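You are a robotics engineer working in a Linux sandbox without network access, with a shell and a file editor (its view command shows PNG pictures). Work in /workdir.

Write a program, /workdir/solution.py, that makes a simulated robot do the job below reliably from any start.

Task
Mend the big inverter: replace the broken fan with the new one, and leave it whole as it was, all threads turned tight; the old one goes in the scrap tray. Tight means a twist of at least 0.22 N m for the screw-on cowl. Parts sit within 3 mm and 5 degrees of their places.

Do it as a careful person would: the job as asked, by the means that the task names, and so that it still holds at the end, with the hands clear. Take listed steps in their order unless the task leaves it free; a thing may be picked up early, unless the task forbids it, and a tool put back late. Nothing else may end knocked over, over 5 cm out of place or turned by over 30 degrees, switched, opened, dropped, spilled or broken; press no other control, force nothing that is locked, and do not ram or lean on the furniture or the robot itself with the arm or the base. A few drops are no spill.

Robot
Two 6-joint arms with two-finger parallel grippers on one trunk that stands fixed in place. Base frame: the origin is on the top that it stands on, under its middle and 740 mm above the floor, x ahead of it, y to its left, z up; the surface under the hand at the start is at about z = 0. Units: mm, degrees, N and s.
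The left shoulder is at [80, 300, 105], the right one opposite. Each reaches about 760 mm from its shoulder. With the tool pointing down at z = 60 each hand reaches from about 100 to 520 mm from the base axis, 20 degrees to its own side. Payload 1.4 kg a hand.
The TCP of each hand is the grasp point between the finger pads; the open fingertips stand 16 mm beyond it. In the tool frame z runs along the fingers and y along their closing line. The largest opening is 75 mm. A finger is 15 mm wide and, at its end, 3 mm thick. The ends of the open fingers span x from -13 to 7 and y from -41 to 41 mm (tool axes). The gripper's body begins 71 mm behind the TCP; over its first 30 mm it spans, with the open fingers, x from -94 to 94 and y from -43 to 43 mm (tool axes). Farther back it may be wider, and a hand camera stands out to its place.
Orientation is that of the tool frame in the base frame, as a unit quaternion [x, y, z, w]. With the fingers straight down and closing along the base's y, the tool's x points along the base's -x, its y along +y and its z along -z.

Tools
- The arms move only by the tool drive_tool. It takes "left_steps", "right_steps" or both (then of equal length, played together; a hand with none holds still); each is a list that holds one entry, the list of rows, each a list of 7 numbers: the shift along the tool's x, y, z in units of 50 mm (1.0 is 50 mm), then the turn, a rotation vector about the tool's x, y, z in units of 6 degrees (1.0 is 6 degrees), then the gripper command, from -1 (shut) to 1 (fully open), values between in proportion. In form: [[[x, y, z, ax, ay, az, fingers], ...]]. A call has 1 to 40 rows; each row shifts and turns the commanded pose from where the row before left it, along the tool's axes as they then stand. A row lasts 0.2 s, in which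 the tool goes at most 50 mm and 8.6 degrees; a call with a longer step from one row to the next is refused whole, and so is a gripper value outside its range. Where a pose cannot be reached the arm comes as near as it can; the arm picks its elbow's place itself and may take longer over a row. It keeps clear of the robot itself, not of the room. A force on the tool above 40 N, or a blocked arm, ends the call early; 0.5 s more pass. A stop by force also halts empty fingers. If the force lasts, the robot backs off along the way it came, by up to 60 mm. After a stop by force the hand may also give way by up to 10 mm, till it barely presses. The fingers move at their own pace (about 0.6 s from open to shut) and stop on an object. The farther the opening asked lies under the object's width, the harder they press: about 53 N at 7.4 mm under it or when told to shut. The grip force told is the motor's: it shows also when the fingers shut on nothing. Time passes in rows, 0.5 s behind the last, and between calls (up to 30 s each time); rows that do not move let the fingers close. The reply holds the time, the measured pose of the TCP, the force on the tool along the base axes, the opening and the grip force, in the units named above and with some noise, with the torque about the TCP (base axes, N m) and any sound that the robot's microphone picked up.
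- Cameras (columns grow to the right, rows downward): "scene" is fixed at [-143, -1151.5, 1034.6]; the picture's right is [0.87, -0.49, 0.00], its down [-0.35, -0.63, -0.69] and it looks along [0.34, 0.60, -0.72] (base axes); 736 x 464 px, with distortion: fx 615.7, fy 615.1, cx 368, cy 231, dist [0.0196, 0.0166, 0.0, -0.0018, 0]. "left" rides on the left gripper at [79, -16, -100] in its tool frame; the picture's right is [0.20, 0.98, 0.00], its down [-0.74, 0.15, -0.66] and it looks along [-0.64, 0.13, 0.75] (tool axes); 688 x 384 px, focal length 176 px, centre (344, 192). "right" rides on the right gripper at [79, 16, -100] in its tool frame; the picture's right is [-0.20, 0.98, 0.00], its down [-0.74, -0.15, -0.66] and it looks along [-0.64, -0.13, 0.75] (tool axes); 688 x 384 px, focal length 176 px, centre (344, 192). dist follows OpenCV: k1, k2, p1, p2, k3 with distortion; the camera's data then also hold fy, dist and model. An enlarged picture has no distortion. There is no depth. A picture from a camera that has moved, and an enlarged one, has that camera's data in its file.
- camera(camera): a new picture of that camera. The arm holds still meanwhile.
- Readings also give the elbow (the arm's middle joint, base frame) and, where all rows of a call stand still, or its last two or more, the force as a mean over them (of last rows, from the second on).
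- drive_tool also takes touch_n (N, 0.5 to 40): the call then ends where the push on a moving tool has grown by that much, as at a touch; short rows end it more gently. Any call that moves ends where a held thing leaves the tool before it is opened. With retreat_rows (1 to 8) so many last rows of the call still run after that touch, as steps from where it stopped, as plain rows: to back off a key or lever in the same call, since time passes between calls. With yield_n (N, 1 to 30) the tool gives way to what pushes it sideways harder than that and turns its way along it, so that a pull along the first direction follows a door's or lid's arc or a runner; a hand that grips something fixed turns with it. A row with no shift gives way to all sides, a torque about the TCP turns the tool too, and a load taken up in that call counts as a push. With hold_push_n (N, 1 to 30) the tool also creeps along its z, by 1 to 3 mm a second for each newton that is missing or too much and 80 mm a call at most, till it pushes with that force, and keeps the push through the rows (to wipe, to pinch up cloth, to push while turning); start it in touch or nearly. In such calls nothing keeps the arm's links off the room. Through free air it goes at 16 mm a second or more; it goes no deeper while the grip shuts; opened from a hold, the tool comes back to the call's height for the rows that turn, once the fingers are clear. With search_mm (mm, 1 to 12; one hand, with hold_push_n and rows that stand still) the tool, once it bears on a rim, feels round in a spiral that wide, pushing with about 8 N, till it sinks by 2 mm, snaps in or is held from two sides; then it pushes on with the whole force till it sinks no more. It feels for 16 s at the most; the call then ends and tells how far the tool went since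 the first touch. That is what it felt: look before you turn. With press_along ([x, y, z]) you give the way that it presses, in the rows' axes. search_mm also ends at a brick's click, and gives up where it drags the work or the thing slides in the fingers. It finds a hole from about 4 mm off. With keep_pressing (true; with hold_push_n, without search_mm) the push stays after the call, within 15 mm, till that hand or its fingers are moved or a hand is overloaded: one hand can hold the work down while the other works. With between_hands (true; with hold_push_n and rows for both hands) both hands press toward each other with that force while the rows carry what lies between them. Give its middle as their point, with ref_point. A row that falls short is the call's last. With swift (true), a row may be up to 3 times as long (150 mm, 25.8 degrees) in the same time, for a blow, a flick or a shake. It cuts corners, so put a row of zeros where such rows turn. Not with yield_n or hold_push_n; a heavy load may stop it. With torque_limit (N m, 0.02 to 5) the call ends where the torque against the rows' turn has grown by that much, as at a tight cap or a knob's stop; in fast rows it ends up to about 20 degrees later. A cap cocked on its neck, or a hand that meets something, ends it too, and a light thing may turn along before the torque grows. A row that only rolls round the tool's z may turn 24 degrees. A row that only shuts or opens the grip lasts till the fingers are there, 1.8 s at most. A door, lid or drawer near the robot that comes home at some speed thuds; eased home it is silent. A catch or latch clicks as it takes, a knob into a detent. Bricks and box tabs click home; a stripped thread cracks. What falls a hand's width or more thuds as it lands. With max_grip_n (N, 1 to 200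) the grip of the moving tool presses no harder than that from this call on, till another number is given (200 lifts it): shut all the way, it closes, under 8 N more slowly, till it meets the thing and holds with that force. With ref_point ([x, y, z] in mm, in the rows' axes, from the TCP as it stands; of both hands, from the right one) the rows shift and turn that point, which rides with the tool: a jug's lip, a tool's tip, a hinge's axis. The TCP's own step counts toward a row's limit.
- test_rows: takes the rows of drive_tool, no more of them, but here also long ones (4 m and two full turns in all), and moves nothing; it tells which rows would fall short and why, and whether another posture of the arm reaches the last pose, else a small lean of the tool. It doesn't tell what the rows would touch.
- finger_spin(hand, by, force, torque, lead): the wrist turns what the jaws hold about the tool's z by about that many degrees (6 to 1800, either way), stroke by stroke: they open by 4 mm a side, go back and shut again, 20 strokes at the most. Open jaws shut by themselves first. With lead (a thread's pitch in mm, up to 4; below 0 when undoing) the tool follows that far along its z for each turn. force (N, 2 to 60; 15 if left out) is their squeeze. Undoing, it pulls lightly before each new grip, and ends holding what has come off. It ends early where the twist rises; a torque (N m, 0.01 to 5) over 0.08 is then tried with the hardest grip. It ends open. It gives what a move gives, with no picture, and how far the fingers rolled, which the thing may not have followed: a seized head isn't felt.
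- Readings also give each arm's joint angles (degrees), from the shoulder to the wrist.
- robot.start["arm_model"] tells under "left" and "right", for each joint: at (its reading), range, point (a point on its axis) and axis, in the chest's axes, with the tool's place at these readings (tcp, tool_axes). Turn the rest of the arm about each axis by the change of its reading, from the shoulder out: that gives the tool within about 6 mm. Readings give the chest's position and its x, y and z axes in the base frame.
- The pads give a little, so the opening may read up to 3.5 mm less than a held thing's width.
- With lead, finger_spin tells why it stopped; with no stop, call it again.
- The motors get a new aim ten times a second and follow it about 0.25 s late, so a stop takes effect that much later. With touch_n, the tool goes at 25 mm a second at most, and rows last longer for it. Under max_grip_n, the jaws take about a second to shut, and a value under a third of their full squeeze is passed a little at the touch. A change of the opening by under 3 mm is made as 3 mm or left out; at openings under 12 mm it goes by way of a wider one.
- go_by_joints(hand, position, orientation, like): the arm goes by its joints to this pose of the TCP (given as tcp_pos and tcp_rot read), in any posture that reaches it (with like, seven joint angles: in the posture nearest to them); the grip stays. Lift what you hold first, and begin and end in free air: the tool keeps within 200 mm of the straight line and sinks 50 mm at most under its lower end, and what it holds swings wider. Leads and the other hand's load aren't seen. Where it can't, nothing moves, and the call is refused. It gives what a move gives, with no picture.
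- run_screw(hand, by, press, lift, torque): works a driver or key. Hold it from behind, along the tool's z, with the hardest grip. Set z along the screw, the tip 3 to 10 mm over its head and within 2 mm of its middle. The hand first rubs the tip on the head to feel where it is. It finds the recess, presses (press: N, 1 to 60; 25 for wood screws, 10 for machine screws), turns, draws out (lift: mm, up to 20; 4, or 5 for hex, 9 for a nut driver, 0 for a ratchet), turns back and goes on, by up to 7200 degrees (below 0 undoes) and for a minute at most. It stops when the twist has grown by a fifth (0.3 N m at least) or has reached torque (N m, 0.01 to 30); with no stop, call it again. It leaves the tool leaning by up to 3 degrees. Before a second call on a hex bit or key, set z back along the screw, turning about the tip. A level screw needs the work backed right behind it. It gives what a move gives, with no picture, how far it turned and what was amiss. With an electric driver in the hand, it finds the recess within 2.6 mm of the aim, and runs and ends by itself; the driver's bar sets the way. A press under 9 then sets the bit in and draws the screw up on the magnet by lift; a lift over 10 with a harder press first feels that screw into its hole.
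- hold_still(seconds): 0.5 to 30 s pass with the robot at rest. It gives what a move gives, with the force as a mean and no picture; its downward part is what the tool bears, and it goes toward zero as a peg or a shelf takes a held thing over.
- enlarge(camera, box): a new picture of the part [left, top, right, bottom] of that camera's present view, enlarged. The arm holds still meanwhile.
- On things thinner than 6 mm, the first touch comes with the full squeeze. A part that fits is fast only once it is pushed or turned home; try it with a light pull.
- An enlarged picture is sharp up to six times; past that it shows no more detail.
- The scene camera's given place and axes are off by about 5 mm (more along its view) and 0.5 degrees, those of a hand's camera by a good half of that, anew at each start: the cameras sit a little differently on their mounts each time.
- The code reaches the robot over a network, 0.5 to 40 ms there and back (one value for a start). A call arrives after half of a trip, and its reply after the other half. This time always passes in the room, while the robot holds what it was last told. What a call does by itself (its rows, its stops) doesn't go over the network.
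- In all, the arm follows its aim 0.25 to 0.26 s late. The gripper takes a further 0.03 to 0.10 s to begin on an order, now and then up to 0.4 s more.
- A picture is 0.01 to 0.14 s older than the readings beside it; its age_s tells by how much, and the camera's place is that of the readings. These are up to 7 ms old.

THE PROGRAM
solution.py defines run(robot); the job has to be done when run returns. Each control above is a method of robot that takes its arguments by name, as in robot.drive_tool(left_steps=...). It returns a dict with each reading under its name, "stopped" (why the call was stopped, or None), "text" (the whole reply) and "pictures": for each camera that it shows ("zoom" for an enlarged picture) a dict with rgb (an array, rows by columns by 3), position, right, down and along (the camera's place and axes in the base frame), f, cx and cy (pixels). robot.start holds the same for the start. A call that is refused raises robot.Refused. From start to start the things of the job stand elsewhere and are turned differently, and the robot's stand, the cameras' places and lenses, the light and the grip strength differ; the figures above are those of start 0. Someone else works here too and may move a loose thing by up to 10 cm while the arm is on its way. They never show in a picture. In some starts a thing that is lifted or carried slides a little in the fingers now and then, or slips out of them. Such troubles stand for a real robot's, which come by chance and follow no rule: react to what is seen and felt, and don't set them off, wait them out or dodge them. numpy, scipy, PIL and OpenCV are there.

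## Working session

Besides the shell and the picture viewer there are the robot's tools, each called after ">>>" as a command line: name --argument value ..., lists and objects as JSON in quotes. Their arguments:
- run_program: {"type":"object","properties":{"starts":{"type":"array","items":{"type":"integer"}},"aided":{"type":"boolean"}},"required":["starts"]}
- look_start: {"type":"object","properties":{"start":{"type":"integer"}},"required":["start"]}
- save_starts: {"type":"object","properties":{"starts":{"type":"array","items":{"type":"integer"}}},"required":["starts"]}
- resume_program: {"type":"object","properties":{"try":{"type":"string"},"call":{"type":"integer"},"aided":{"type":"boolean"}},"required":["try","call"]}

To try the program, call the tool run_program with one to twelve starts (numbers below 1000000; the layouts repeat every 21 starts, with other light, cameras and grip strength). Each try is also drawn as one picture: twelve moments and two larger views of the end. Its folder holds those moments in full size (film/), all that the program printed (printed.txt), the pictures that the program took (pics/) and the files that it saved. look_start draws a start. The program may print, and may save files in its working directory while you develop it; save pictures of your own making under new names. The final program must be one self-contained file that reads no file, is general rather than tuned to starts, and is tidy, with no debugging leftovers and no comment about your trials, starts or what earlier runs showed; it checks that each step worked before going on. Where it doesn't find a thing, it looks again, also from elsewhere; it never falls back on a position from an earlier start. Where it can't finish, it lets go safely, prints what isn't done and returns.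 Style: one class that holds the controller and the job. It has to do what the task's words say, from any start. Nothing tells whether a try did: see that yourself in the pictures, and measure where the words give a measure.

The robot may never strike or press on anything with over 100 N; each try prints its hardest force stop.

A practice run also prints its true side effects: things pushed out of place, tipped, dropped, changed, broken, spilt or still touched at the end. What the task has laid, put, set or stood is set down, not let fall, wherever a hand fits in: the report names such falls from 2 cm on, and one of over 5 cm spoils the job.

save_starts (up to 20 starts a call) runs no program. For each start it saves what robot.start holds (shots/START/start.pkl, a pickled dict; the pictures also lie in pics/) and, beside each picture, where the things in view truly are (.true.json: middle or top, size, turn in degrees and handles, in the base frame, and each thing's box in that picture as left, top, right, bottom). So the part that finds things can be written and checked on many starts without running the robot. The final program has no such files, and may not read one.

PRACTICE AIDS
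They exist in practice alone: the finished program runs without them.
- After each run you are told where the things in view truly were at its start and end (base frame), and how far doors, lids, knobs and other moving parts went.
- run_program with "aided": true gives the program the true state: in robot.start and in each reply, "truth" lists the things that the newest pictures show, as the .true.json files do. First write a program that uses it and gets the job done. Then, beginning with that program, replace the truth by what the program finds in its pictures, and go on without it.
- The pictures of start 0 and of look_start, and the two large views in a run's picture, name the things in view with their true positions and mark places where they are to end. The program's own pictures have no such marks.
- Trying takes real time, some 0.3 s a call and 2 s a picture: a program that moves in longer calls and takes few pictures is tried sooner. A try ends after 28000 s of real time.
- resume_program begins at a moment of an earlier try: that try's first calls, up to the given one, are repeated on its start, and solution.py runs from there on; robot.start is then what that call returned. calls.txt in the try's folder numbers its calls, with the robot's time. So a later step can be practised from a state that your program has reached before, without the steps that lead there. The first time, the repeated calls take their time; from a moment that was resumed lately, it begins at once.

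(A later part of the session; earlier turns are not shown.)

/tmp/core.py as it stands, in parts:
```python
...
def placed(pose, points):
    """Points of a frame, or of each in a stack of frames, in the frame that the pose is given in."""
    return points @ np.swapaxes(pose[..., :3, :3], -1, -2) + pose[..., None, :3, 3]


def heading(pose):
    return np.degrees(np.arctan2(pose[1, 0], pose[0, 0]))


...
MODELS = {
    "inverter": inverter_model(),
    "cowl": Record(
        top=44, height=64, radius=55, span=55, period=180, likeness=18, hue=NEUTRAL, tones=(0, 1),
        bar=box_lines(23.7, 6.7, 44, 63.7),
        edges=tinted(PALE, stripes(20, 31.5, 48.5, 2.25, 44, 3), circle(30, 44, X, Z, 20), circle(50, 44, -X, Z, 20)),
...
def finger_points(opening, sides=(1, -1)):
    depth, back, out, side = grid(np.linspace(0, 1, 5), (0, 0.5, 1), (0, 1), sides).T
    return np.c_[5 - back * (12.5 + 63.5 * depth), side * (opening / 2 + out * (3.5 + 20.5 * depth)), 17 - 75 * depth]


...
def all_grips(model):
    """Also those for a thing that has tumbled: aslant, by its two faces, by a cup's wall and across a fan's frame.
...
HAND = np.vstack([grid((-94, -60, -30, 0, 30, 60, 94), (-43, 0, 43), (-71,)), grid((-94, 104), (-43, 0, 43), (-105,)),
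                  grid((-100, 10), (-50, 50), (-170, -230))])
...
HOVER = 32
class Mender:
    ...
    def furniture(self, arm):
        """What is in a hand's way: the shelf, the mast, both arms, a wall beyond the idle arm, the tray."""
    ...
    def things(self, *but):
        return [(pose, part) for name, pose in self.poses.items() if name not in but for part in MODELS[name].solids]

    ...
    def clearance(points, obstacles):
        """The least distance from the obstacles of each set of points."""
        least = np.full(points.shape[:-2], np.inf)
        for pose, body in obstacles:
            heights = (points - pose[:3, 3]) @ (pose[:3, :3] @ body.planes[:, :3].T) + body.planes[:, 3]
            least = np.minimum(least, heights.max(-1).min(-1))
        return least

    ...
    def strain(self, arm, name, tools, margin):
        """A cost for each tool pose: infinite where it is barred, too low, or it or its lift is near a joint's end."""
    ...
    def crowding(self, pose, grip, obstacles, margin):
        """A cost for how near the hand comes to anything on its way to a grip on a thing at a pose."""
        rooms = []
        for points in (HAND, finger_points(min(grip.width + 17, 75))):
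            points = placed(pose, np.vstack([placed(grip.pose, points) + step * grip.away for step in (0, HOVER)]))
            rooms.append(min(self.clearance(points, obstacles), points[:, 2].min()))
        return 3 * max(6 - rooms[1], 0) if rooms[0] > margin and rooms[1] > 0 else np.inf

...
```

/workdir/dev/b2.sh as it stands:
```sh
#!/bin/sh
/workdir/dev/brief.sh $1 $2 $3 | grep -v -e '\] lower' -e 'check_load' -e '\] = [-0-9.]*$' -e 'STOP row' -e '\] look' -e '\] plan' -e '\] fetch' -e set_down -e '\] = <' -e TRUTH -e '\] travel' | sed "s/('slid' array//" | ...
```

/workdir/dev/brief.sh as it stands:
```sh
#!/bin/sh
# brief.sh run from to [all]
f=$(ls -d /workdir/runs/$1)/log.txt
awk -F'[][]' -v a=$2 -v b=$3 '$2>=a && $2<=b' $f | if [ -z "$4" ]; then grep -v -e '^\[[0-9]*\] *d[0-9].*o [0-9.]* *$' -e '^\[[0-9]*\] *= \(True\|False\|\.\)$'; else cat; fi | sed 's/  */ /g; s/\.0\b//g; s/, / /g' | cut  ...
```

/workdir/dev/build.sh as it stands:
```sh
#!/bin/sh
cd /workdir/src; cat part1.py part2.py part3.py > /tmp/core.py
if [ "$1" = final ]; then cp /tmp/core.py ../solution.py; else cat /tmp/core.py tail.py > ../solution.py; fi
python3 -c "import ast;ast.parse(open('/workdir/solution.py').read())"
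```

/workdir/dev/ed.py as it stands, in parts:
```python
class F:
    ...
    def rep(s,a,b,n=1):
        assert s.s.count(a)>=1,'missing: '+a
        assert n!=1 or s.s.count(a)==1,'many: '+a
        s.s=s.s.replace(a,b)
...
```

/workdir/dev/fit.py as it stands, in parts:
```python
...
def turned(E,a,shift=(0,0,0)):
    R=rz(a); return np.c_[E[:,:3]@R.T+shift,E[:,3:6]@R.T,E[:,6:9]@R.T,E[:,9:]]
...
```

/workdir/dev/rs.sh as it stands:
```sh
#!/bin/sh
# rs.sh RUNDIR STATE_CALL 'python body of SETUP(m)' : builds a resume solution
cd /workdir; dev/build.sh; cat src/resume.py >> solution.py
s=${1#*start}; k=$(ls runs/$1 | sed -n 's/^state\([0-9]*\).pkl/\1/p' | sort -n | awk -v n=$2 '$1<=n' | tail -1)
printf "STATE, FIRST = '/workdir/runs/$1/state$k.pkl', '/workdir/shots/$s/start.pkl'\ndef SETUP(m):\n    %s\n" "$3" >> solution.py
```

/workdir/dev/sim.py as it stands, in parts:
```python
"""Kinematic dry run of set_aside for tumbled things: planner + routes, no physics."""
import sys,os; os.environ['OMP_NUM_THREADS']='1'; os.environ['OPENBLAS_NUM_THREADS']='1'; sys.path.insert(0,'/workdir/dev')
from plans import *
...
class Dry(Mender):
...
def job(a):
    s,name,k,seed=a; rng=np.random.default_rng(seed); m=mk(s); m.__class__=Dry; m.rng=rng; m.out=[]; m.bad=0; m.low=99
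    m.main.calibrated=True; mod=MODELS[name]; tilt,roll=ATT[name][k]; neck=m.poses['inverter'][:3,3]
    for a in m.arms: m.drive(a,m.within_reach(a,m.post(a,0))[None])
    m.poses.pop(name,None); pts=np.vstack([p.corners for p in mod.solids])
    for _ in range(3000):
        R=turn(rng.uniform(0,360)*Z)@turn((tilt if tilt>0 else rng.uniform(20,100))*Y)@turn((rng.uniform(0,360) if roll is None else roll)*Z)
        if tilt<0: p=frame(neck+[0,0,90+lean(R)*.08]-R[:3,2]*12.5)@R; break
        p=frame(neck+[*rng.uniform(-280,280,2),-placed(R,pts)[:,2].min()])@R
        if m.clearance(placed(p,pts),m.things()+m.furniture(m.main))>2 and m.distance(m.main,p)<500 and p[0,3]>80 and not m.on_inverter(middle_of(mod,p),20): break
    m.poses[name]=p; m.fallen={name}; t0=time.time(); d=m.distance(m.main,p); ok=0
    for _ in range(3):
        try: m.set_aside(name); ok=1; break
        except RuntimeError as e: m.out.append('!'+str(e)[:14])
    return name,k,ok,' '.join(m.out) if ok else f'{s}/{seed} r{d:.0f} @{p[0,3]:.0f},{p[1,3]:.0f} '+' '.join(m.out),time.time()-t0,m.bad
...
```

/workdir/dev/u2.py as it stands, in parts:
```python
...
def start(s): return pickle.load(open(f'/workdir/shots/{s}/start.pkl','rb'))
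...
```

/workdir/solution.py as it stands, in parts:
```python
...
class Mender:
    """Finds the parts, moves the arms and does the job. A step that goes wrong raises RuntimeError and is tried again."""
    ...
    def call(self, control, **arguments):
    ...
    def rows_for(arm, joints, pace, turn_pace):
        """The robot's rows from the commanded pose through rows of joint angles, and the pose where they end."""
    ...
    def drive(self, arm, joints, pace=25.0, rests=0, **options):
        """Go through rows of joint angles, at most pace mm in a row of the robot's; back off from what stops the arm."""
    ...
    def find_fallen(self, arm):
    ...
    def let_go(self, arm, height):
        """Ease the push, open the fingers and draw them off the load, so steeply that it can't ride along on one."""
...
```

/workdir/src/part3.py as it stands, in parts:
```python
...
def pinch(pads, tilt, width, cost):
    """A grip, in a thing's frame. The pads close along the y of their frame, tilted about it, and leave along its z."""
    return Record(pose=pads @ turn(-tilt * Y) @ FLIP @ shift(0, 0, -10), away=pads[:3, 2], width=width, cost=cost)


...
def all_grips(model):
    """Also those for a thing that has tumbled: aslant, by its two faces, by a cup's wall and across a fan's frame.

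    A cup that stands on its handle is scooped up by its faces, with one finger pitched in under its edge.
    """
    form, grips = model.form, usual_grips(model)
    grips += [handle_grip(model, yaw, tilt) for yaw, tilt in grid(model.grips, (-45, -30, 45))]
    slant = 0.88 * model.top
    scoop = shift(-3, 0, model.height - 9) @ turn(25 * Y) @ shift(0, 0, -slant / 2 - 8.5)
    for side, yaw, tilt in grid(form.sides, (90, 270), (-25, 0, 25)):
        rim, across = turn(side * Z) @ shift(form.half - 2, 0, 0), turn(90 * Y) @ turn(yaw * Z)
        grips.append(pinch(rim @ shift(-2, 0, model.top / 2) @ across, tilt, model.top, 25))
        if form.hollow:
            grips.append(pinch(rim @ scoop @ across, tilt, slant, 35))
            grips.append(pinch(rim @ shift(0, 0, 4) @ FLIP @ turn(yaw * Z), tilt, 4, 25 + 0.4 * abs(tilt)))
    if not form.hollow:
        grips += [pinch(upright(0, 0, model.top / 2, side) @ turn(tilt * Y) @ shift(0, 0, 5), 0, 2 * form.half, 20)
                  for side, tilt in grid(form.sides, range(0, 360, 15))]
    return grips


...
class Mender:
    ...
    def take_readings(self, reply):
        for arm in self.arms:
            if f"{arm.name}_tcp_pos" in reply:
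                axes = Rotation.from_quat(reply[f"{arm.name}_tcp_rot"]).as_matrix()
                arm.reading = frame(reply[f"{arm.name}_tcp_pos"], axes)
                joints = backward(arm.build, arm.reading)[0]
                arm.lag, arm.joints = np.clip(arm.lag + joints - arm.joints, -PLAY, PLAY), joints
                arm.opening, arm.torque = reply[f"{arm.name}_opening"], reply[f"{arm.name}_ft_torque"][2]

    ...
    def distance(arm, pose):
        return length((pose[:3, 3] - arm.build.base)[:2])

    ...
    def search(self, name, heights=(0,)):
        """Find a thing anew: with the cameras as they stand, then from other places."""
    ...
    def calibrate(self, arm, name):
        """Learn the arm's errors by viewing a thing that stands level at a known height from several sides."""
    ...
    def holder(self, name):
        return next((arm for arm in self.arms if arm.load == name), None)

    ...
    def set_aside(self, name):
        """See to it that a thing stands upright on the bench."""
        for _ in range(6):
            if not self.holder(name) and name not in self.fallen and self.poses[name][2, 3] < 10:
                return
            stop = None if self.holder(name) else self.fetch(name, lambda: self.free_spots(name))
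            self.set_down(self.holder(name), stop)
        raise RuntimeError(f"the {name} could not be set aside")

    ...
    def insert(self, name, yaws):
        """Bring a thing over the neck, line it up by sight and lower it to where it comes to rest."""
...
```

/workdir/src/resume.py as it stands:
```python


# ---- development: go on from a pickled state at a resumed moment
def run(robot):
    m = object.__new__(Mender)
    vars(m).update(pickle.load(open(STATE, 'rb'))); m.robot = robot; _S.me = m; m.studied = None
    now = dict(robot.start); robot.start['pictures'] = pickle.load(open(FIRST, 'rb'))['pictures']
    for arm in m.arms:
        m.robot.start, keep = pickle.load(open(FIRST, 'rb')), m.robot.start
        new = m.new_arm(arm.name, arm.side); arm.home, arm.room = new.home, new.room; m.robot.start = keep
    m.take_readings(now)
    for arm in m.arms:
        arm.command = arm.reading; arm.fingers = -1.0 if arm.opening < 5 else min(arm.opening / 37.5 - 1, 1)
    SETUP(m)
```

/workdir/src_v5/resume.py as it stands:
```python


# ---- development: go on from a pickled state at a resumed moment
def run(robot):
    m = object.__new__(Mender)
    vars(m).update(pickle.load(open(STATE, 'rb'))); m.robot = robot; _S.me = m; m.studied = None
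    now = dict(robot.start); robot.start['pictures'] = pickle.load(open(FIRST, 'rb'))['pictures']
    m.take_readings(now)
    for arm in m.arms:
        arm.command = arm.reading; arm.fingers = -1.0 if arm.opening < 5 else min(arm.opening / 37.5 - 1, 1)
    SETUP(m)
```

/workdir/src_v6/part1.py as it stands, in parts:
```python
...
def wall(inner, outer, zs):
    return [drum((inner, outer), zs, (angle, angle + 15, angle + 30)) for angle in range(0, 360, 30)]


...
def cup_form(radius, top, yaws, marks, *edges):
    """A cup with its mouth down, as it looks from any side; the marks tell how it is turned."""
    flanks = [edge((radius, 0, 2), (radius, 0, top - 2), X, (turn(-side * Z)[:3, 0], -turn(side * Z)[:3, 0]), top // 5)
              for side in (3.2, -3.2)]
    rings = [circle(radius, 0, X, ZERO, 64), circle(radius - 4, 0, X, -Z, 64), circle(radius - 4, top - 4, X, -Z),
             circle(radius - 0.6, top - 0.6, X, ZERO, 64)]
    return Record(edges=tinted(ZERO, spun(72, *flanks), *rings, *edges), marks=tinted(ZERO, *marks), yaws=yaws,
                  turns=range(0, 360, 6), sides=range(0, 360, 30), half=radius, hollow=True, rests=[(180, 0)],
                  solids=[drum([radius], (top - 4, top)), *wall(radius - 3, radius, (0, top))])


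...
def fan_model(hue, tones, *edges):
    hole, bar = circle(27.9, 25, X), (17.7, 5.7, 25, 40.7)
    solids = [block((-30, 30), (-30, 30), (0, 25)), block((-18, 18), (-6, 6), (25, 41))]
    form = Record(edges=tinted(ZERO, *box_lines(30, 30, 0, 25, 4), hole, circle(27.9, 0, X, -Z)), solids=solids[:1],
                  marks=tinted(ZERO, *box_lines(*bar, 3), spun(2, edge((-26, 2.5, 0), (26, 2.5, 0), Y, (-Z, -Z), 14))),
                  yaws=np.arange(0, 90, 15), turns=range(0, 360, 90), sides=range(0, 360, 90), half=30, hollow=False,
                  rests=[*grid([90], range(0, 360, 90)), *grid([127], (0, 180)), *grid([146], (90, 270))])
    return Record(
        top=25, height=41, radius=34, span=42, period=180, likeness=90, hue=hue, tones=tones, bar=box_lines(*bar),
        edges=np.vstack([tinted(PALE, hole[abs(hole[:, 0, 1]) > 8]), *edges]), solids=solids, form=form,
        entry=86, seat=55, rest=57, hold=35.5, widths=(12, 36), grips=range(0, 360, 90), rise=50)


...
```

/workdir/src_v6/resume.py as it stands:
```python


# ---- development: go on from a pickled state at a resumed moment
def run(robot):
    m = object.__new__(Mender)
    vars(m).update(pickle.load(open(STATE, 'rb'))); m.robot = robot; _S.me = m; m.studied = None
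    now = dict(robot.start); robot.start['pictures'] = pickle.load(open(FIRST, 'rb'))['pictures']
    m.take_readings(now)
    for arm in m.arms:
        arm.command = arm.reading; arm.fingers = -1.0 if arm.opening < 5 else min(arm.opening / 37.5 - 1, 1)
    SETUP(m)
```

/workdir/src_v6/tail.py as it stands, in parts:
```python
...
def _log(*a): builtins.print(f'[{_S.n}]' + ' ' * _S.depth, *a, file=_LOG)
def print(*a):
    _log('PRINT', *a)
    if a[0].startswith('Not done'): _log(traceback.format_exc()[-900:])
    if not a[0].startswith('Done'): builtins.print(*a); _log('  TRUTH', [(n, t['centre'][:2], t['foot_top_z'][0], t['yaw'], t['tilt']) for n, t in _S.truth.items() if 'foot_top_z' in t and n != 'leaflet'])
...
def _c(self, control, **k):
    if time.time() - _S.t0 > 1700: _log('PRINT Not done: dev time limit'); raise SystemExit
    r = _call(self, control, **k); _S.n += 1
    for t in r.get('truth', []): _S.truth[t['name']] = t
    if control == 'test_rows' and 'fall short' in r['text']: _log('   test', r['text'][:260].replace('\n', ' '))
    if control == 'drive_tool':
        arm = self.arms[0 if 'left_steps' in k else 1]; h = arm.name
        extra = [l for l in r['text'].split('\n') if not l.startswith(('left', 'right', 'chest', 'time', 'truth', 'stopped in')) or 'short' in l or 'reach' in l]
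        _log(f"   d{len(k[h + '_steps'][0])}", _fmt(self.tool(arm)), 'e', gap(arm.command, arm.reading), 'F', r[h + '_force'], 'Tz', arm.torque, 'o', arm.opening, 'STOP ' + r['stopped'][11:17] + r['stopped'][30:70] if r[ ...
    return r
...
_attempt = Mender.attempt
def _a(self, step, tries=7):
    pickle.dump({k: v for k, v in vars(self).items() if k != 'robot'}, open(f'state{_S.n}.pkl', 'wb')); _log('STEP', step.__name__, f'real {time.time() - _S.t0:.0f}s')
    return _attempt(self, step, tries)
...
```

```bash
cd /workdir && cat > /tmp/e1.py <<'EOF'
import sys; sys.path.insert(0,'/workdir/dev')
from ed import F
with F('part1.py') as f:
    f.rep('''    """A cup with its mouth down, as it looks from any side; the marks tell how it is turned."""
''','''    """A cup with its mouth down, as it looks from any side; the marks tell how it is turned.

    It can rest on its handle and, unless it is flat, on its wall.
    """
    flat, sides = top < radius / 2, range(0, 360, 30)
''')
    f.rep('''                  turns=range(0, 360, 6), sides=range(0, 360, 30), half=radius, hollow=True, rests=[(180, 0)],
''','''                  turns=range(0, 360, 6), sides=sides, half=radius, hollow=True, flat=flat,
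                  rests=[(180, 0)] + [(90, side) for side in sides if not flat],
''')
    f.rep('''half=30, hollow=False,
                  rests=''','''half=30, hollow=False,
                  flat=False, rests=''')
with F('part3.py') as f:
    f.rep('''        if form.hollow:
            grips.append(pinch(rim @ scoop @ across, tilt, slant, 35))
''','''        if form.flat:
            grips.append(pinch(rim @ scoop @ across, tilt, slant, 35))
        if form.hollow:
''')
    f.rep("A cup that stands on its handle is scooped","A flat cup that stands on its handle is scooped")
EOF
python3 /tmp/e1.py && dev/build.sh && sed -i 's/m.within_reach(a,m.post(a,0))/m.within_reach(a,a.home)/' dev/sim.py && time python3 dev/sim.py 10 cowl
```

```text
cowl (155, 90) 9 / 10 max 2s refused 0 {'w4>90 w44>22': 4, 'w44>35': 2, 'w4>90 w44>46': 2, 'w44>22': 1} ['2/100 r482 @359,79 !no grip on the !no grip on the !no grip ']
cowl (180, 0) 10 / 10 max 3s refused 4 {'w4>90 w44>22': 6, 'w4>90 w44>46': 2, 'w4>90 w44>35': 2} []
cowl (90, None) 10 / 10 max 1s refused 0 {'w44>22': 3, 'w14>0': 3, 'w44>35': 2, 'w48>0': 1, 'w44>46': 1} []
real	0m17.400s
user	0m32.045s
sys	0m0.546s
```

```bash
cd /workdir && dev/rs.sh 037_start98 166 "m.fallen={'cowl'}; m.poses['cowl']=frame([125,-160,0]); m.search('cowl'); m.attempt(m.remove_cowl); m.withdraw()"
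```

```text
(no output)
```

>>> resume_program --try "037_start98" --call 166 --aided true

```text
start 98: the program ran to its end; ended at 394 s after 63 calls; force stops 0; side effects: none; picture: runs/049_start98/film.png
truly, at the start (base frame, mm): big inverter middle [358.0, -151.0, 49.0], turned -91.0 degrees; new fan middle [298.0, 196.0, 21.0], turned 77.0 degrees; screw-on cowl middle [358.0, -196.0, 118.0], turned -91.0 degrees; mend scrap top [365.0, -539.0, 4.0], turned -119.0 degrees; scrap tray middle [365.0, -539.0, 15.0], turned -119.0 degrees; leaflet middle [657.0, -87.0, 203.0], turned -93.0 degrees
truly, at the end (base frame, mm): big inverter middle [358.0, -151.0, 49.0], turned -91.0 degrees; dust filter middle [358.0, -196.0, 102.0], turned -91.0 degrees; new fan middle [298.0, 196.0, 21.0], turned 77.0 degrees; screw-on cowl middle [182.0, 26.0, 32.0], turned -103.0 degrees; mend scrap top [365.0, -539.0, 4.0], turned -119.0 degrees; scrap tray middle [365.0, -539.0, 15.0], turned -119.0 degrees
```

```bash
cd /workdir && dev/b2.sh 049_start98 0 400 170 | head -50
```

```text
[0] search cowl
[1] study cowl [ 125. -160. 0.]
[2] approach right <125 -160 155 y65.1 l12>
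[6] t1 cowl OK [ 125.5 -159.4 36.7] lean 148 axis [-0.3 -0.4 -0.8] truth ([121 -166 37] 148)
[6] approach right <128.7 -155.2 155 y113.8 l12>
[9] t2 cowl OK [ 122.6 -160.4 40.8] lean 148 axis [-0.3 -0.4 -0.9] truth ([121 -166 37] 148)
[9] STEP remove_cowl real 49s
[9] = (right grip(w44 c25 phi90) <180 41.4 31.1 y125.2 l35>)
[10] approach right <69.5 -140.4 63.4 y103.2 l67.3> [-29.6 10.4 6.4]
[15] t3 cowl FAIL truth ([121 -166 37] 148)
[26] clasp right cowl grip(w44 c25 phi90)
[30] v4 cowl FAIL <108.5 -122.2 81.1 y151.6 l33.3> 0.00 0 ([-28.5 0.  -13.4 0.  -20.  0. ])) truth ([111 -162] -20 175 147)
[30] approach right <176.4 6.2 82.6 y-20.8 l58.6> [ 0. 0. 72.]
[30] approach right <181.1 3.9 79.6 y-25.8 l55.2> [ 0. 0. 72.]
[30] approach right <176.4 -43.8 82.6 y-20.8 l58.6> [ 0. 0. 72.]
[39] v5 cowl FAIL <200.6 -28.1 117.7 y102 l34.5> 0.00 0 ([-28.5 0.  -13.4 0.  -20.  0. ])) truth ([175 6] 59 -106 37)
[39] put right <180 -8.6 31.1 y125.2 l35>
[60] v6 cowl OK <184.5 29.3 4.4 y-103.5 l0.8> 0.88 108 truth ([182 26] 0 -103 0)
[60] STEP <lambda> real 153s
[60] STEP <lambda> real 153s
```

```bash
cd /workdir && dev/rs.sh 037_start101 225 "m.fallen={'cowl'}; m.poses['cowl']=frame([172,42,0]); m.search('cowl'); m.attempt(m.remove_cowl); m.withdraw()"
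```

```text
(no output)
```

>>> resume_program --try "037_start101" --call 225 --aided true

```text
start 101: the program ran to its end; ended at 553 s after 127 calls; force stops 0; side effects: none; picture: runs/050_start101/film.png
truly, at the start (base frame, mm): big inverter middle [362.0, -145.0, 49.0], turned -111.0 degrees; new fan middle [376.0, 176.0, 21.0], turned 48.0 degrees; screw-on cowl middle [346.0, -187.0, 118.0], turned -111.0 degrees; mend scrap top [333.0, -451.0, 4.0], turned -124.0 degrees; scrap tray middle [333.0, -451.0, 15.0], turned -124.0 degrees; leaflet middle [654.0, -52.0, 203.0], turned -93.0 degrees
truly, at the end (base frame, mm): big inverter middle [362.0, -145.0, 49.0], turned -111.0 degrees; dust filter middle [346.0, -187.0, 102.0], turned -111.0 degrees; new fan middle [376.0, 176.0, 21.0], turned 48.0 degrees; screw-on cowl middle [238.0, 68.0, 32.0], turned 60.0 degrees; mend scrap top [333.0, -451.0, 4.0], turned -124.0 degrees; scrap tray middle [333.0, -451.0, 15.0], turned -124.0 degrees
```

```bash
cd /workdir && dev/b2.sh 050_start101 9 400 170 | head -50
```

```text
[12] t2 cowl OK [175.3 44.5 33.1] lean 179 axis [-0. 0. -1.] truth ([172 42 32] 180)
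[12] STEP remove_cowl real 47s
[12] = (right grip(w4 c35 phi155) <108 112.5 55 y90 l90>)
[13] approach right <223.7 21.5 69.6 y69.1 l25.4> [ 0.3 -0.3 32. ]
[18] t3 cowl OK [177.2 49. 34.2] lean 179 axis [-0. 0. -1.] truth ([172 42 32] 180)
[24] clasp right cowl grip(w4 c35 phi155)
[28] v4 cowl FAIL <179 52.2 127.9 y159.4 l21.2> 0.00 0 ([-10.2 -0.  -18.5 -0.  -20.  -0. ])) truth ([174 49] 37 90 178)
[28] approach right <104.4 156.3 85.2 y132.8 l68.7> [ 0. 0. 72.]
[29] test right hand would fall short: row 12 13 14 15 16 17 18 19 20 (row 12: the arm would meet the robot's body; short by 10 mm and 0 degrees; no clear posture reaches
[29] approach right <219.2 45.1 102.2 y88.1 l77.9> [ 0. 0. 72.]
[34] v5 cowl FAIL <193.1 45.2 123.6 y-132.2 l78.6> 0.00 0 ([-10.2 -0.  -18.5 -0.  -20.  -0. ])) truth ([235 18] 35 67 96)
[34] put right <210.9 23.5 54.2 y60 l90>
[57] t6 cowl OK [244.4 10.3 59.1] lean 90 axis [ 0.9 -0.5 -0. ] truth ([242 8 55] 90)
[57] = (right grip(w44 c25 phi90) <225.9 55.4 20.6 y178.2 l22>)
[58] approach right <222.7 -9.3 113.5 y61 l26.9> [ -6.8 -12.8 28.5]
[67] t7 cowl OK [246.5 13. 53.4] lean 91 axis [ 0.9 -0.5 -0. ] truth ([242 8 55] 90)
[67] search cowl (0 88)
[68] study cowl [237.7 17.7 0. ]
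[68] approach right <237.7 17.7 155 y60.8 l12>
[74] t8 cowl OK [245. 11.7 52.3] lean 91 axis [ 0.9 -0.5 -0. ] truth ([242 8 55] 90)
[74] approach right <236.2 16.5 155 y114.3 l12>
[79] t9 cowl OK [244. 11.1 58. ] lean 90 axis [ 0.9 -0.5 -0. ] truth ([242 8 55] 90)
[79] = (right grip(w44 c25 phi90) <225.9 55.4 20.6 y60 l22>)
[80] approach right <218.4 -14.1 108.3 y60.6 l34.4> [ -8.9 -15.8 26.4]
[85] t10 cowl OK [248.4 13.8 53.5] lean 91 axis [ 0.9 -0.5 -0. ] truth ([242 8 55] 90)
[91] clasp right cowl grip(w44 c25 phi90)
[95] v11 cowl FAIL <226.9 43 129 y-118 l89.1> 0.00 0 ([-29.3 -0.  -20.9 0.  -20.  -0. ])) truth ([243 10] 19 64 91)
[95] approach right <202 13.8 63.7 y150.4 l68> [ 0. 0. 72.]
[103] v12 cowl FAIL <191.6 52.5 100.8 y80.8 l22> 0.00 0 ([-29.3 -0.  -20.9 0.  -20.  -0. ])) truth ([229 58] 66 61 26)
[103] put right <225.9 55.4 20.6 y60 l22>
[124] v13 cowl OK <242.5 68.1 0.9 y58.5 l0.6> 0.84 118 truth ([238 68] 0 60 0)
[124] STEP <lambda> real 316s
[124] STEP <lambda> real 316s
```

```bash
cd /workdir; cat > /tmp/d1.py <<'EOF'
import sys; sys.path.insert(0,'/workdir/dev')
import sim
from sim import *
keep={}
old=Dry.set_aside
def sa(s,name):
    keep['m']=s; keep['p']=s.poses[name].copy(); return old(s,name)
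Dry.set_aside=sa
print(job((2,'cowl',0,100)))
m=keep['m']; p=keep['p']; print({k:v[:3,3].round() for k,v in m.poses.items()}, p[:3,2].round(2), heading(m.poses['inverter']))
obs=m.furniture(m.main)+m.things('cowl')
for g in all_grips(MODELS['cowl']):
    st=m.strain(m.main,'cowl',(p@g.pose)[None],3)[0]
    if np.isfinite(st):
        pts=placed(p,np.vstack([placed(g.pose,HAND)+s*g.away for s in (0,HOVER)])); fp=placed(p,np.vstack([placed(g.pose,finger_points(g.width+17))+s*g.away for s in (0,HOVER)]))
        print(g.width,g.cost,round(st),m.crowding(p,g,obs,3),round(float(m.clearance(pts,obs))),round(float(m.clearance(fp,obs))))
EOF
python3 /tmp/d1.py | head -20
```

```text
('cowl', 0, 0, '2/100 r482 @359,79 !no grip on the !no grip on the !no grip on the', 0.575404167175293, 0)
{'inverter': array([ 362., -200.,    0.]), 'new fan': array([451.,  57.,   0.]), 'tray': array([ 431., -522.,    0.]), 'cowl': array([359.,  79.,  63.])} [ 0.06 -0.42 -0.91] -58.00000000000001
44 25 22 inf -25 16
44 25 30 inf -32 -36
44 25 22 inf -25 -8
44 25 17 inf -32 -30
44 25 17 inf -29 -25
44 25 18 inf -32 -37
44 25 21 inf -29 -36
44 25 15 inf -32 -37
44 25 9 inf -29 -36
44 25 11 inf -28 -8
44 25 12 inf -28 -38
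```

```bash
cd /workdir && cat > /tmp/e1.py <<'EOF'
import sys; sys.path.insert(0,'/workdir/dev')
from ed import F
with F('part3.py') as f:
    f.rep('''        for arm in self.arms:
            arm.barred.clear()
        self.search(name)
        raise RuntimeError(f"no grip on the {name} is within reach")
''','''        self.widen_choice(name)
        raise RuntimeError(f"no grip on the {name} was within reach")

    def widen_choice(self, name):
        """Forget the barred poses, find the thing anew, and let the other arm learn its errors on a standing part."""
        for arm in self.arms:
            arm.barred.clear()
        self.search(name)
        for arm in self.arms:
            marks = [other for other in ("cowl", "filter", "new fan") if self.stands(other)
                     and max(self.distance(arm, self.poses[thing]) for thing in (name, other)) < 470]
            if marks and not arm.calibrated:
                self.calibrate(arm, marks[0])

    def stands(self, name):
        """Whether a thing stands upright on the bench."""
        return name in self.poses and not self.holder(name) and name not in self.fallen and self.poses[name][2, 3] < 10
''')
    f.rep('''            if not self.holder(name) and name not in self.fallen and self.poses[name][2, 3] < 10:
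                return
''','''            if self.stands(name):
                return
''')
EOF
python3 /tmp/e1.py && dev/build.sh && grep -n "< 10" src/part3.py; grep -h "v[0-9]* .* OK" runs/037_start*/log.txt runs/036_start*/log.txt | grep -E "truth \(\[[-0-9., ]*\], 0(\.0)?," | grep -v -e slid -e inverter -e tray | sed -E 's/.*<[-0-9.]+ [-0-9.]+ ([-0-9.]+) .*/\1/' | sort -n | awk '{a[NR]=$1} END{print NR; for(i=1;i<=8;i++) printf "%s ", a[i]; print ""; for(i=NR-15;i<=NR;i++) printf "%s ", a[i]}'
```

```text
503:                if agreed or lean(pose) < 4 and abs(pose[2, 3]) < 10:
555:        if lean(pose) < 4 and (pose[2, 3] < 10 or on_neck):
787:        return name in self.poses and not self.holder(name) and name not in self.fallen and self.poses[name][2, 3] < 10
821:        if seen and length(step[:3]) < 15 and length(step[3:]) < 10:
130
-14.9 -12.5 -9.8 -9.3 -7.1 -5.2 -5.2 -4.0 
4.5 4.6 4.6 5.0 5.0 5.4 5.6 5.7 6.0 6.5 6.7 7.2 7.5 7.6 7.7 8.7 
```

```bash
cd /workdir && sed -i 's/(pose\[2, 3\] < 10 or on_neck)/(pose[2, 3] < 14 or on_neck)/; s/self.poses\[name\]\[2, 3\] < 10$/self.poses[name][2, 3] < 14/' src/part3.py && dev/build.sh
```

```text
(no output)
```

>>> run_program --starts '[103,104,105,106,107,108,109,110,111,112,113,114]' --aided true

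```text
start 103: the program ran to its end; ended at 632 s after 498 calls; force stops 0; side effects: none; picture: runs/051_start103/film.png
truly, at the start (base frame, mm): big inverter middle [375.0, -279.0, 49.0], turned -94.0 degrees; new fan middle [174.0, -92.0, 21.0], turned 16.0 degrees; screw-on cowl middle [372.0, -324.0, 118.0], turned -94.0 degrees; mend scrap top [294.0, -622.0, 4.0], turned -53.0 degrees; leaflet middle [647.0, -354.0, 203.0], turned -94.0 degrees; scrap tray middle [294.0, -622.0, 15.0], turned -53.0 degrees
truly, at the end (base frame, mm): big inverter middle [375.0, -279.0, 49.0], turned -94.0 degrees; screw-on cowl middle [372.0, -324.0, 118.0], turned -94.0 degrees; broken fan middle [294.0, -620.0, 25.0], turned -144.0 degrees; mend scrap top [294.0, -622.0, 4.0], turned -53.0 degrees; scrap tray middle [294.0, -622.0, 15.0], turned -53.0 degrees; leaflet middle [647.0, -354.0, 203.0], turned -94.0 degrees
Setback: the new fan slipped out of the hand.

start 104: the program ran to its end; ended at 588 s after 476 calls; force stops 0; side effects: none; picture: runs/051_start104/film.png
truly, at the start (base frame, mm): big inverter middle [364.0, -264.0, 49.0], turned -90.0 degrees; new fan middle [261.0, -74.0, 21.0], turned 36.0 degrees; screw-on cowl middle [364.0, -309.0, 118.0], turned 19.0 degrees; mend scrap top [311.0, -551.0, 4.0], turned -91.0 degrees; scrap tray middle [311.0, -551.0, 15.0], turned -91.0 degrees; leaflet middle [641.0, -268.0, 203.0], turned -90.0 degrees
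truly, at the end (base frame, mm): big inverter middle [364.0, -264.0, 49.0], turned -90.0 degrees; screw-on cowl middle [365.0, -309.0, 118.0], turned -90.0 degrees; broken fan middle [309.0, -553.0, 25.0], turned 179.0 degrees; mend scrap top [311.0, -551.0, 4.0], turned -91.0 degrees; scrap tray middle [311.0, -551.0, 15.0], turned -91.0 degrees; leaflet middle [641.0, -268.0, 203.0], turned -90.0 degrees

start 105: the program ran to its end; ended at 616 s after 503 calls; force stops 0; side effects: none; picture: runs/051_start105/film.png
truly, at the start (base frame, mm): big inverter middle [292.0, -315.0, 49.0], turned -123.0 degrees; new fan middle [253.0, -46.0, 21.0], turned -151.0 degrees; screw-on cowl middle [267.0, -353.0, 118.0], turned -123.0 degrees; mend scrap top [198.0, -585.0, 4.0], turned -67.0 degrees; leaflet middle [644.0, -352.0, 203.0], turned -91.0 degrees; scrap tray middle [198.0, -585.0, 15.0], turned -67.0 degrees
truly, at the end (base frame, mm): big inverter middle [292.0, -315.0, 49.0], turned -123.0 degrees; screw-on cowl middle [267.0, -353.0, 118.0], turned -108.0 degrees; broken fan middle [196.0, -583.0, 25.0], turned -156.0 degrees; mend scrap top [198.0, -585.0, 4.0], turned -67.0 degrees; scrap tray middle [198.0, -585.0, 15.0], turned -67.0 degrees; leaflet middle [644.0, -352.0, 203.0], turned -91.0 degrees

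start 106: the program ran to its end; ended at 622 s after 507 calls; force stops 0; side effects: none; picture: runs/051_start106/film.png
truly, at the start (base frame, mm): big inverter middle [332.0, -179.0, 49.0], turned -110.0 degrees; new fan middle [148.0, 126.0, 21.0], turned -136.0 degrees; screw-on cowl middle [317.0, -221.0, 118.0], turned -107.0 degrees; mend scrap top [344.0, -570.0, 4.0], turned -99.0 degrees; leaflet middle [655.0, -217.0, 203.0], turned -90.0 degrees; scrap tray middle [344.0, -570.0, 15.0], turned -99.0 degrees
truly, at the end (base frame, mm): big inverter middle [332.0, -179.0, 49.0], turned -110.0 degrees; screw-on cowl middle [317.0, -221.0, 118.0], turned -65.0 degrees; broken fan middle [342.0, -571.0, 25.0], turned 170.0 degrees; mend scrap top [344.0, -570.0, 4.0], turned -99.0 degrees; scrap tray middle [344.0, -570.0, 15.0], turned -99.0 degrees; leaflet middle [655.0, -217.0, 203.0], turned -90.0 degrees

start 107: the program ran to its end; ended at 640 s after 523 calls; force stops 0; side effects: none; picture: runs/051_start107/film.png
truly, at the start (base frame, mm): big inverter middle [338.0, -162.0, 49.0], turned -58.0 degrees; new fan middle [451.0, 57.0, 21.0], turned 173.0 degrees; screw-on cowl middle [362.0, -200.0, 118.0], turned -58.0 degrees; mend scrap top [431.0, -522.0, 4.0], turned -104.0 degrees; leaflet middle [650.0, -243.0, 203.0], turned -91.0 degrees; scrap tray middle [431.0, -522.0, 15.0], turned -104.0 degrees
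truly, at the end (base frame, mm): big inverter middle [338.0, -162.0, 49.0], turned -58.0 degrees; new fan middle [362.0, -200.0, 76.0], turned 123.0 degrees; screw-on cowl middle [362.0, -200.0, 118.0], turned -73.0 degrees; broken fan middle [431.0, -522.0, 25.0], turned -29.0 degrees; mend scrap top [431.0, -522.0, 4.0], turned -104.0 degrees; scrap tray middle [431.0, -522.0, 15.0], turned -104.0 degrees; leaflet middle [650.0, -243.0, 203.0], turned -91.0 degrees

start 108: the program ran to its end; ended at 635 s after 539 calls; force stops 0; side effects: none; picture: runs/051_start108/film.png
truly, at the start (base frame, mm): big inverter middle [300.0, -354.0, 49.0], turned -75.0 degrees; new fan middle [349.0, -87.0, 21.0], turned 113.0 degrees; screw-on cowl middle [312.0, -397.0, 118.0], turned -75.0 degrees; mend scrap top [235.0, -614.0, 4.0], turned -82.0 degrees; scrap tray middle [235.0, -614.0, 15.0], turned -82.0 degrees
truly, at the end (base frame, mm): big inverter middle [300.0, -354.0, 49.0], turned -75.0 degrees; screw-on cowl middle [312.0, -397.0, 118.0], turned -106.0 degrees; broken fan middle [236.0, -613.0, 25.0], turned -82.0 degrees; mend scrap top [235.0, -614.0, 4.0], turned -82.0 degrees; scrap tray middle [235.0, -614.0, 15.0], turned -82.0 degrees; leaflet middle [633.0, -303.0, 203.0], turned -90.0 degrees

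start 109: the program ran to its end; ended at 609 s after 504 calls; force stops 0; side effects: none; picture: runs/051_start109/film.png
truly, at the start (base frame, mm): big inverter middle [324.0, -163.0, 49.0], turned -51.0 degrees; new fan middle [132.0, 170.0, 21.0], turned -113.0 degrees; screw-on cowl middle [352.0, -197.0, 118.0], turned -51.0 degrees; mend scrap top [334.0, -570.0, 4.0], turned -99.0 degrees; leaflet middle [654.0, -164.0, 203.0], turned -87.0 degrees; scrap tray middle [334.0, -570.0, 15.0], turned -99.0 degrees
truly, at the end (base frame, mm): big inverter middle [324.0, -163.0, 49.0], turned -51.0 degrees; screw-on cowl middle [352.0, -197.0, 118.0], turned -81.0 degrees; broken fan middle [332.0, -569.0, 25.0], turned -9.0 degrees; mend scrap top [334.0, -570.0, 4.0], turned -99.0 degrees; scrap tray middle [334.0, -570.0, 15.0], turned -99.0 degrees

start 110: the program ran to its end; ended at 607 s after 508 calls; force stops 0; side effects: none; picture: runs/051_start110/film.png
truly, at the start (base frame, mm): big inverter middle [356.0, -313.0, 49.0], turned -137.0 degrees; new fan middle [307.0, -90.0, 21.0], turned 26.0 degrees; screw-on cowl middle [323.0, -344.0, 118.0], turned -129.0 degrees; mend scrap top [273.0, -618.0, 4.0], turned -114.0 degrees; leaflet middle [648.0, -319.0, 203.0], turned -89.0 degrees; scrap tray middle [273.0, -618.0, 15.0], turned -114.0 degrees
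truly, at the end (base frame, mm): big inverter middle [356.0, -313.0, 49.0], turned -136.0 degrees; screw-on cowl middle [323.0, -344.0, 118.0], turned -92.0 degrees; broken fan middle [275.0, -620.0, 25.0], turned 156.0 degrees; mend scrap top [273.0, -618.0, 4.0], turned -114.0 degrees; scrap tray middle [273.0, -618.0, 15.0], turned -114.0 degrees; leaflet middle [648.0, -319.0, 203.0], turned -89.0 degrees

start 111: the program ran to its end; ended at 643 s after 529 calls; force stops 0; side effects: none; picture: runs/051_start111/film.png
truly, at the start (base frame, mm): big inverter middle [344.0, -263.0, 49.0], turned -73.0 degrees; new fan middle [334.0, -36.0, 21.0], turned -41.0 degrees; screw-on cowl middle [357.0, -306.0, 118.0], turned -73.0 degrees; mend scrap top [256.0, -532.0, 4.0], turned -81.0 degrees; scrap tray middle [256.0, -532.0, 15.0], turned -81.0 degrees; leaflet middle [658.0, -331.0, 203.0], turned -92.0 degrees
truly, at the end (base frame, mm): big inverter middle [344.0, -264.0, 49.0], turned -73.0 degrees; new fan middle [358.0, -306.0, 76.0], turned -72.0 degrees; screw-on cowl middle [358.0, -306.0, 118.0], turned -88.0 degrees; broken fan middle [258.0, -532.0, 25.0], turned -51.0 degrees; mend scrap top [257.0, -532.0, 4.0], turned -81.0 degrees; scrap tray middle [257.0, -532.0, 15.0], turned -81.0 degrees; leaflet middle [658.0, -331.0, 203.0], turned -92.0 degrees

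start 112: the program ran to its end; ended at 580 s after 468 calls; force stops 0; side effects: none; picture: runs/051_start112/film.png
truly, at the start (base frame, mm): big inverter middle [323.0, -196.0, 49.0], turned -158.0 degrees; new fan middle [133.0, 89.0, 21.0], turned -63.0 degrees; screw-on cowl middle [282.0, -213.0, 118.0], turned -154.0 degrees; leaflet middle [657.0, -190.0, 203.0], turned -91.0 degrees; scrap tray middle [210.0, -457.0, 15.0], turned -124.0 degrees
truly, at the end (base frame, mm): big inverter middle [323.0, -196.0, 49.0], turned -157.0 degrees; screw-on cowl middle [282.0, -213.0, 118.0], turned -158.0 degrees; broken fan middle [208.0, -456.0, 25.0], turned 146.0 degrees; mend scrap top [210.0, -457.0, 4.0], turned -124.0 degrees; scrap tray middle [210.0, -457.0, 15.0], turned -124.0 degrees; leaflet middle [657.0, -190.0, 203.0], turned -91.0 degrees

start 113: the program ran to its end; ended at 594 s after 489 calls; force stops 0; side effects: none; picture: runs/051_start113/film.png
truly, at the start (base frame, mm): big inverter middle [243.0, -153.0, 49.0], turned -78.0 degrees; new fan middle [460.0, 61.0, 21.0], turned -74.0 degrees; screw-on cowl middle [252.0, -197.0, 118.0], turned -77.0 degrees; mend scrap top [435.0, -467.0, 4.0], turned -127.0 degrees; scrap tray middle [435.0, -467.0, 15.0], turned -127.0 degrees; leaflet middle [658.0, -163.0, 203.0], turned -92.0 degrees
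truly, at the end (base frame, mm): big inverter middle [243.0, -153.0, 49.0], turned -78.0 degrees; new fan middle [252.0, -197.0, 76.0], turned -77.0 degrees; screw-on cowl middle [252.0, -197.0, 118.0], turned -63.0 degrees; broken fan middle [435.0, -468.0, 25.0], turned -127.0 degrees; mend scrap top [435.0, -467.0, 4.0], turned -127.0 degrees; scrap tray middle [435.0, -467.0, 15.0], turned -127.0 degrees

start 114: the program ran to its end; ended at 604 s after 477 calls; force stops 0; side effects: none; picture: runs/051_start114/film.png
truly, at the start (base frame, mm): big inverter middle [344.0, -149.0, 49.0], turned -96.0 degrees; new fan middle [99.0, 9.0, 21.0], turned 87.0 degrees; screw-on cowl middle [339.0, -194.0, 118.0], turned -96.0 degrees; mend scrap top [297.0, -566.0, 4.0], turned -53.0 degrees; leaflet middle [645.0, -235.0, 203.0], turned -93.0 degrees; scrap tray middle [297.0, -566.0, 15.0], turned -53.0 degrees
truly, at the end (base frame, mm): big inverter middle [344.0, -149.0, 49.0], turned -96.0 degrees; screw-on cowl middle [339.0, -194.0, 118.0], turned -66.0 degrees; broken fan middle [297.0, -564.0, 25.0], turned 127.0 degrees; mend scrap top [297.0, -566.0, 4.0], turned -53.0 degrees; scrap tray middle [297.0, -566.0, 15.0], turned -53.0 degrees; leaflet middle [645.0, -235.0, 203.0], turned -93.0 degrees
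```

```bash
cd /workdir; cat src/inject.py; cat src/inject2.py; dev/sum.sh 051; grep -h "STEP fit_cowl" runs/051*/log.txt | cut -c1-60 | tr '\n' ' '
```

```text
# ---- development: drop parts on purpose to exercise the recovery
_carry = Mender.carry
def _k(m, arm, goals, height):
    name = arm.load
    if not hasattr(_S, 'rng'):
        _S.rng = np.random.default_rng(int(abs(np.sum(m.robot.start['pictures']['scene']['position'])) * 100))
        _S.todo = {n: _S.rng.choice(['edge', 'tilted'], p=[0.65, 0.35]) for n in _S.rng.choice(['cowl', 'filter', 'old fan', 'new fan'], 4, replace=False)}
    kind, rng = _S.todo.pop(name, None), _S.rng
    for _ in range(30 * (kind is not None)):
        if kind == 'edge':
            off = upright(0, 0, 0, rng.uniform(0, 360)) @ shift(rng.uniform(0, 1) ** 1.5 * 100, 0, 0); now = m.tool(arm)
            p = m.poses['inverter'][:3, 3] + off[:3, 3] + Z * (rng.uniform(108, 120) + 16 * (name == 'cowl')); tool = frame(p, (now @ arm.held)[:3, :3]) @ np.linalg.inv(arm.held)
            tool = upright(*p[:2], 0, wrapped(m.bearing(arm, tool) - heading(tool @ FLIP) + rng.uniform(-40, 40))) @ shift(*-p[:2], 0) @ tool
            if not m.approach(arm, tool): continue
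        else:
            spots = sorted(m.free_spots(name), key=lambda s: s[1]); s = spots[rng.integers(len(spots) // 3)][0]
            if not 260 < m.distance(arm, s) < 420: continue
            over = upright(*s[:2, 3], 130, m.bearing(arm, s))
            tool = over @ turn(-rng.uniform(75, 112) * Y) @ turn(rng.uniform(-60, 60) * Z) @ FLIP
            if m.leeway(arm, m.joints_for(arm, tool))[0] < 3 or m.clearance(placed(tool, HAND), m.things(name) + m.furniture(arm)) < 15 or placed(tool, HAND)[:, 2].min() < 15 or not m.approach(arm, tool): continue
        _log('INJECT', name, kind); builtins.print('inject', name, kind); arm.load = None; m.set_fingers(arm, 75); m.stay(arm, 5); arm.load = name
        m.find_fallen(arm)
    return _carry(m, arm, goals, height)
Mender.carry = _k
Mender.fit_cowl = Mender.fit_filter = lambda m: None


# ---- development: lay cups upside down on purpose (dropped from a flipped hand is not possible, so roll them off the inverter's edge)
_carry = Mender.carry
def _k(m, arm, goals, height):
    name = arm.load
    if not hasattr(_S, 'rng'):
        _S.rng = np.random.default_rng(int(abs(np.sum(m.robot.start['pictures']['scene']['position'])) * 100)); _S.todo = {'cowl', 'filter'}
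    rng = _S.rng
    for _ in range(200 * (name in _S.todo)):
        spots = sorted(m.free_spots(name), key=lambda s: s[1]); s = spots[rng.integers(len(spots) // 2)][0]
        over = upright(*s[:2, 3], rng.uniform(95, 130), m.bearing(arm, s))
        tool = over @ turn(rng.uniform(-90, 90) * Z) @ turn(-rng.uniform(100, 135) * Y) @ turn(rng.choice([-90, 90, 0]) * Z) @ FLIP
        if lean(tool @ arm.held) < 112 or m.leeway(arm, m.joints_for(arm, tool))[0] < 3 or m.clearance(placed(tool, m.bulk(arm)), m.things(name) + m.furniture(arm)) < 15 or placed(tool, m.bulk(arm))[:, 2].min() < 15: 
            tool = over @ shift(0, 0, 80) @ turn(rng.uniform(-90, 90) * Z) @ turn(-rng.uniform(100, 135) * Y) @ turn(rng.choice([-90, 90, 0]) * Z) @ FLIP
            if lean(tool @ arm.held) < 112 or m.leeway(arm, m.joints_for(arm, tool))[0] < 3 or m.clearance(placed(tool, m.bulk(arm)), m.things(name) + m.furniture(arm)) < 15 or placed(tool, m.bulk(arm))[:, 2].min() < 15: continue
        if not m.approach(arm, tool): continue
        _S.todo.discard(name); _log('INJECT', name); builtins.print('inject', name); arm.load = None; m.set_fingers(arm, 75); m.stay(arm, 5); arm.load = name
        m.find_fallen(arm)
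    return _carry(m, arm, goals, height)
Mender.carry = _k
Mender.fit_cowl = Mender.fit_filter = Mender.scrap_old_fan = Mender.fit_new_fan = lambda m: None
051_start103: [267] new fan slipped out of the hand. 
051_start104: 
051_start105: 
051_start106: 
051_start107: 
051_start108: 
051_start109: 
051_start110: 
051_start111: 
051_start112: 
051_start113: 
051_start114: 
[357] STEP fit_cowl real 537s [340] STEP fit_cowl real 481s [368] STEP fit_cowl real 534s [352] STEP fit_cowl real 505s [347] STEP fit_cowl real 491s [381] STEP fit_cowl real 545s [367] STEP fit_cowl real 553s [367] STEP fit_cowl real 543s [362] STEP fit_cowl real 549s [336] STEP fit_cowl real 483s [328] STEP fit_cowl real 476s [336] STEP fit_cowl real 519s 
```

```bash
cd /workdir && cat > src/inject3.py <<'EOF'


# ---- development: open the fingers somewhere on the way across, to exercise the recovery
_follow, _rows, _carry = Mender.follow, Mender.rows_for, Mender.carry
_S.cut = None; _S.legs = set(); _S.step = None
def _f(m, arm, up, across, down):
    if not hasattr(_S, 'rng'): _S.rng = np.random.default_rng(int(abs(np.sum(m.robot.start['pictures']['scene']['position'])) * 100))
    key = (arm.load, _S.step)
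    if arm.load and key not in _S.legs and len(across) > 3:
        _S.legs.add(key)
        if _S.rng.random() < CHANCE[arm.load]:
            if abs(up[-1] - up[0]).max() > 0.4: m.drive(arm, up[1:])
            rows, _ = m.rows_for(arm, across, 30, 7); u = _S.rng.uniform(0.1, 0.85); k = int(u * len(rows)); rows = rows[:k + 2][:40]
            for r in rows[k:]: r[6] = 1.0
            name = arm.load; _log('INJECT', name, round(u, 2)); builtins.print('inject', name, _S.step)
            m.call('drive_tool', **{f'{arm.name}_steps': [rows]}); arm.command = arm.reading
            m.find_fallen(arm)
    return _follow(m, arm, up, across, down)
Mender.follow = _f
CHANCE = {'cowl': 0.7, 'filter': 0.7, 'old fan': 0.5, 'new fan': 0.5}
_att = Mender.attempt
def _a2(m, step, tries=10):
    _S.step = step.__name__; return _att(m, step, tries)
Mender.attempt = _a2
def _quick(m):
    m.let_go(m.insert("cowl", [(yaw, 0) for yaw in range(0, 360, 15)]), 30)
_quick.__name__ = 'fit_cowl'
Mender.fit_cowl = _quick
EOF
sed -i 's/> 1700: _log/> 2600: _log/; s/def _a(self, step, tries=7)/def _a(self, step, tries=10)/' src/tail.py; dev/build.sh; cat src/inject3.py >> solution.py
```

```text
(no output)
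```

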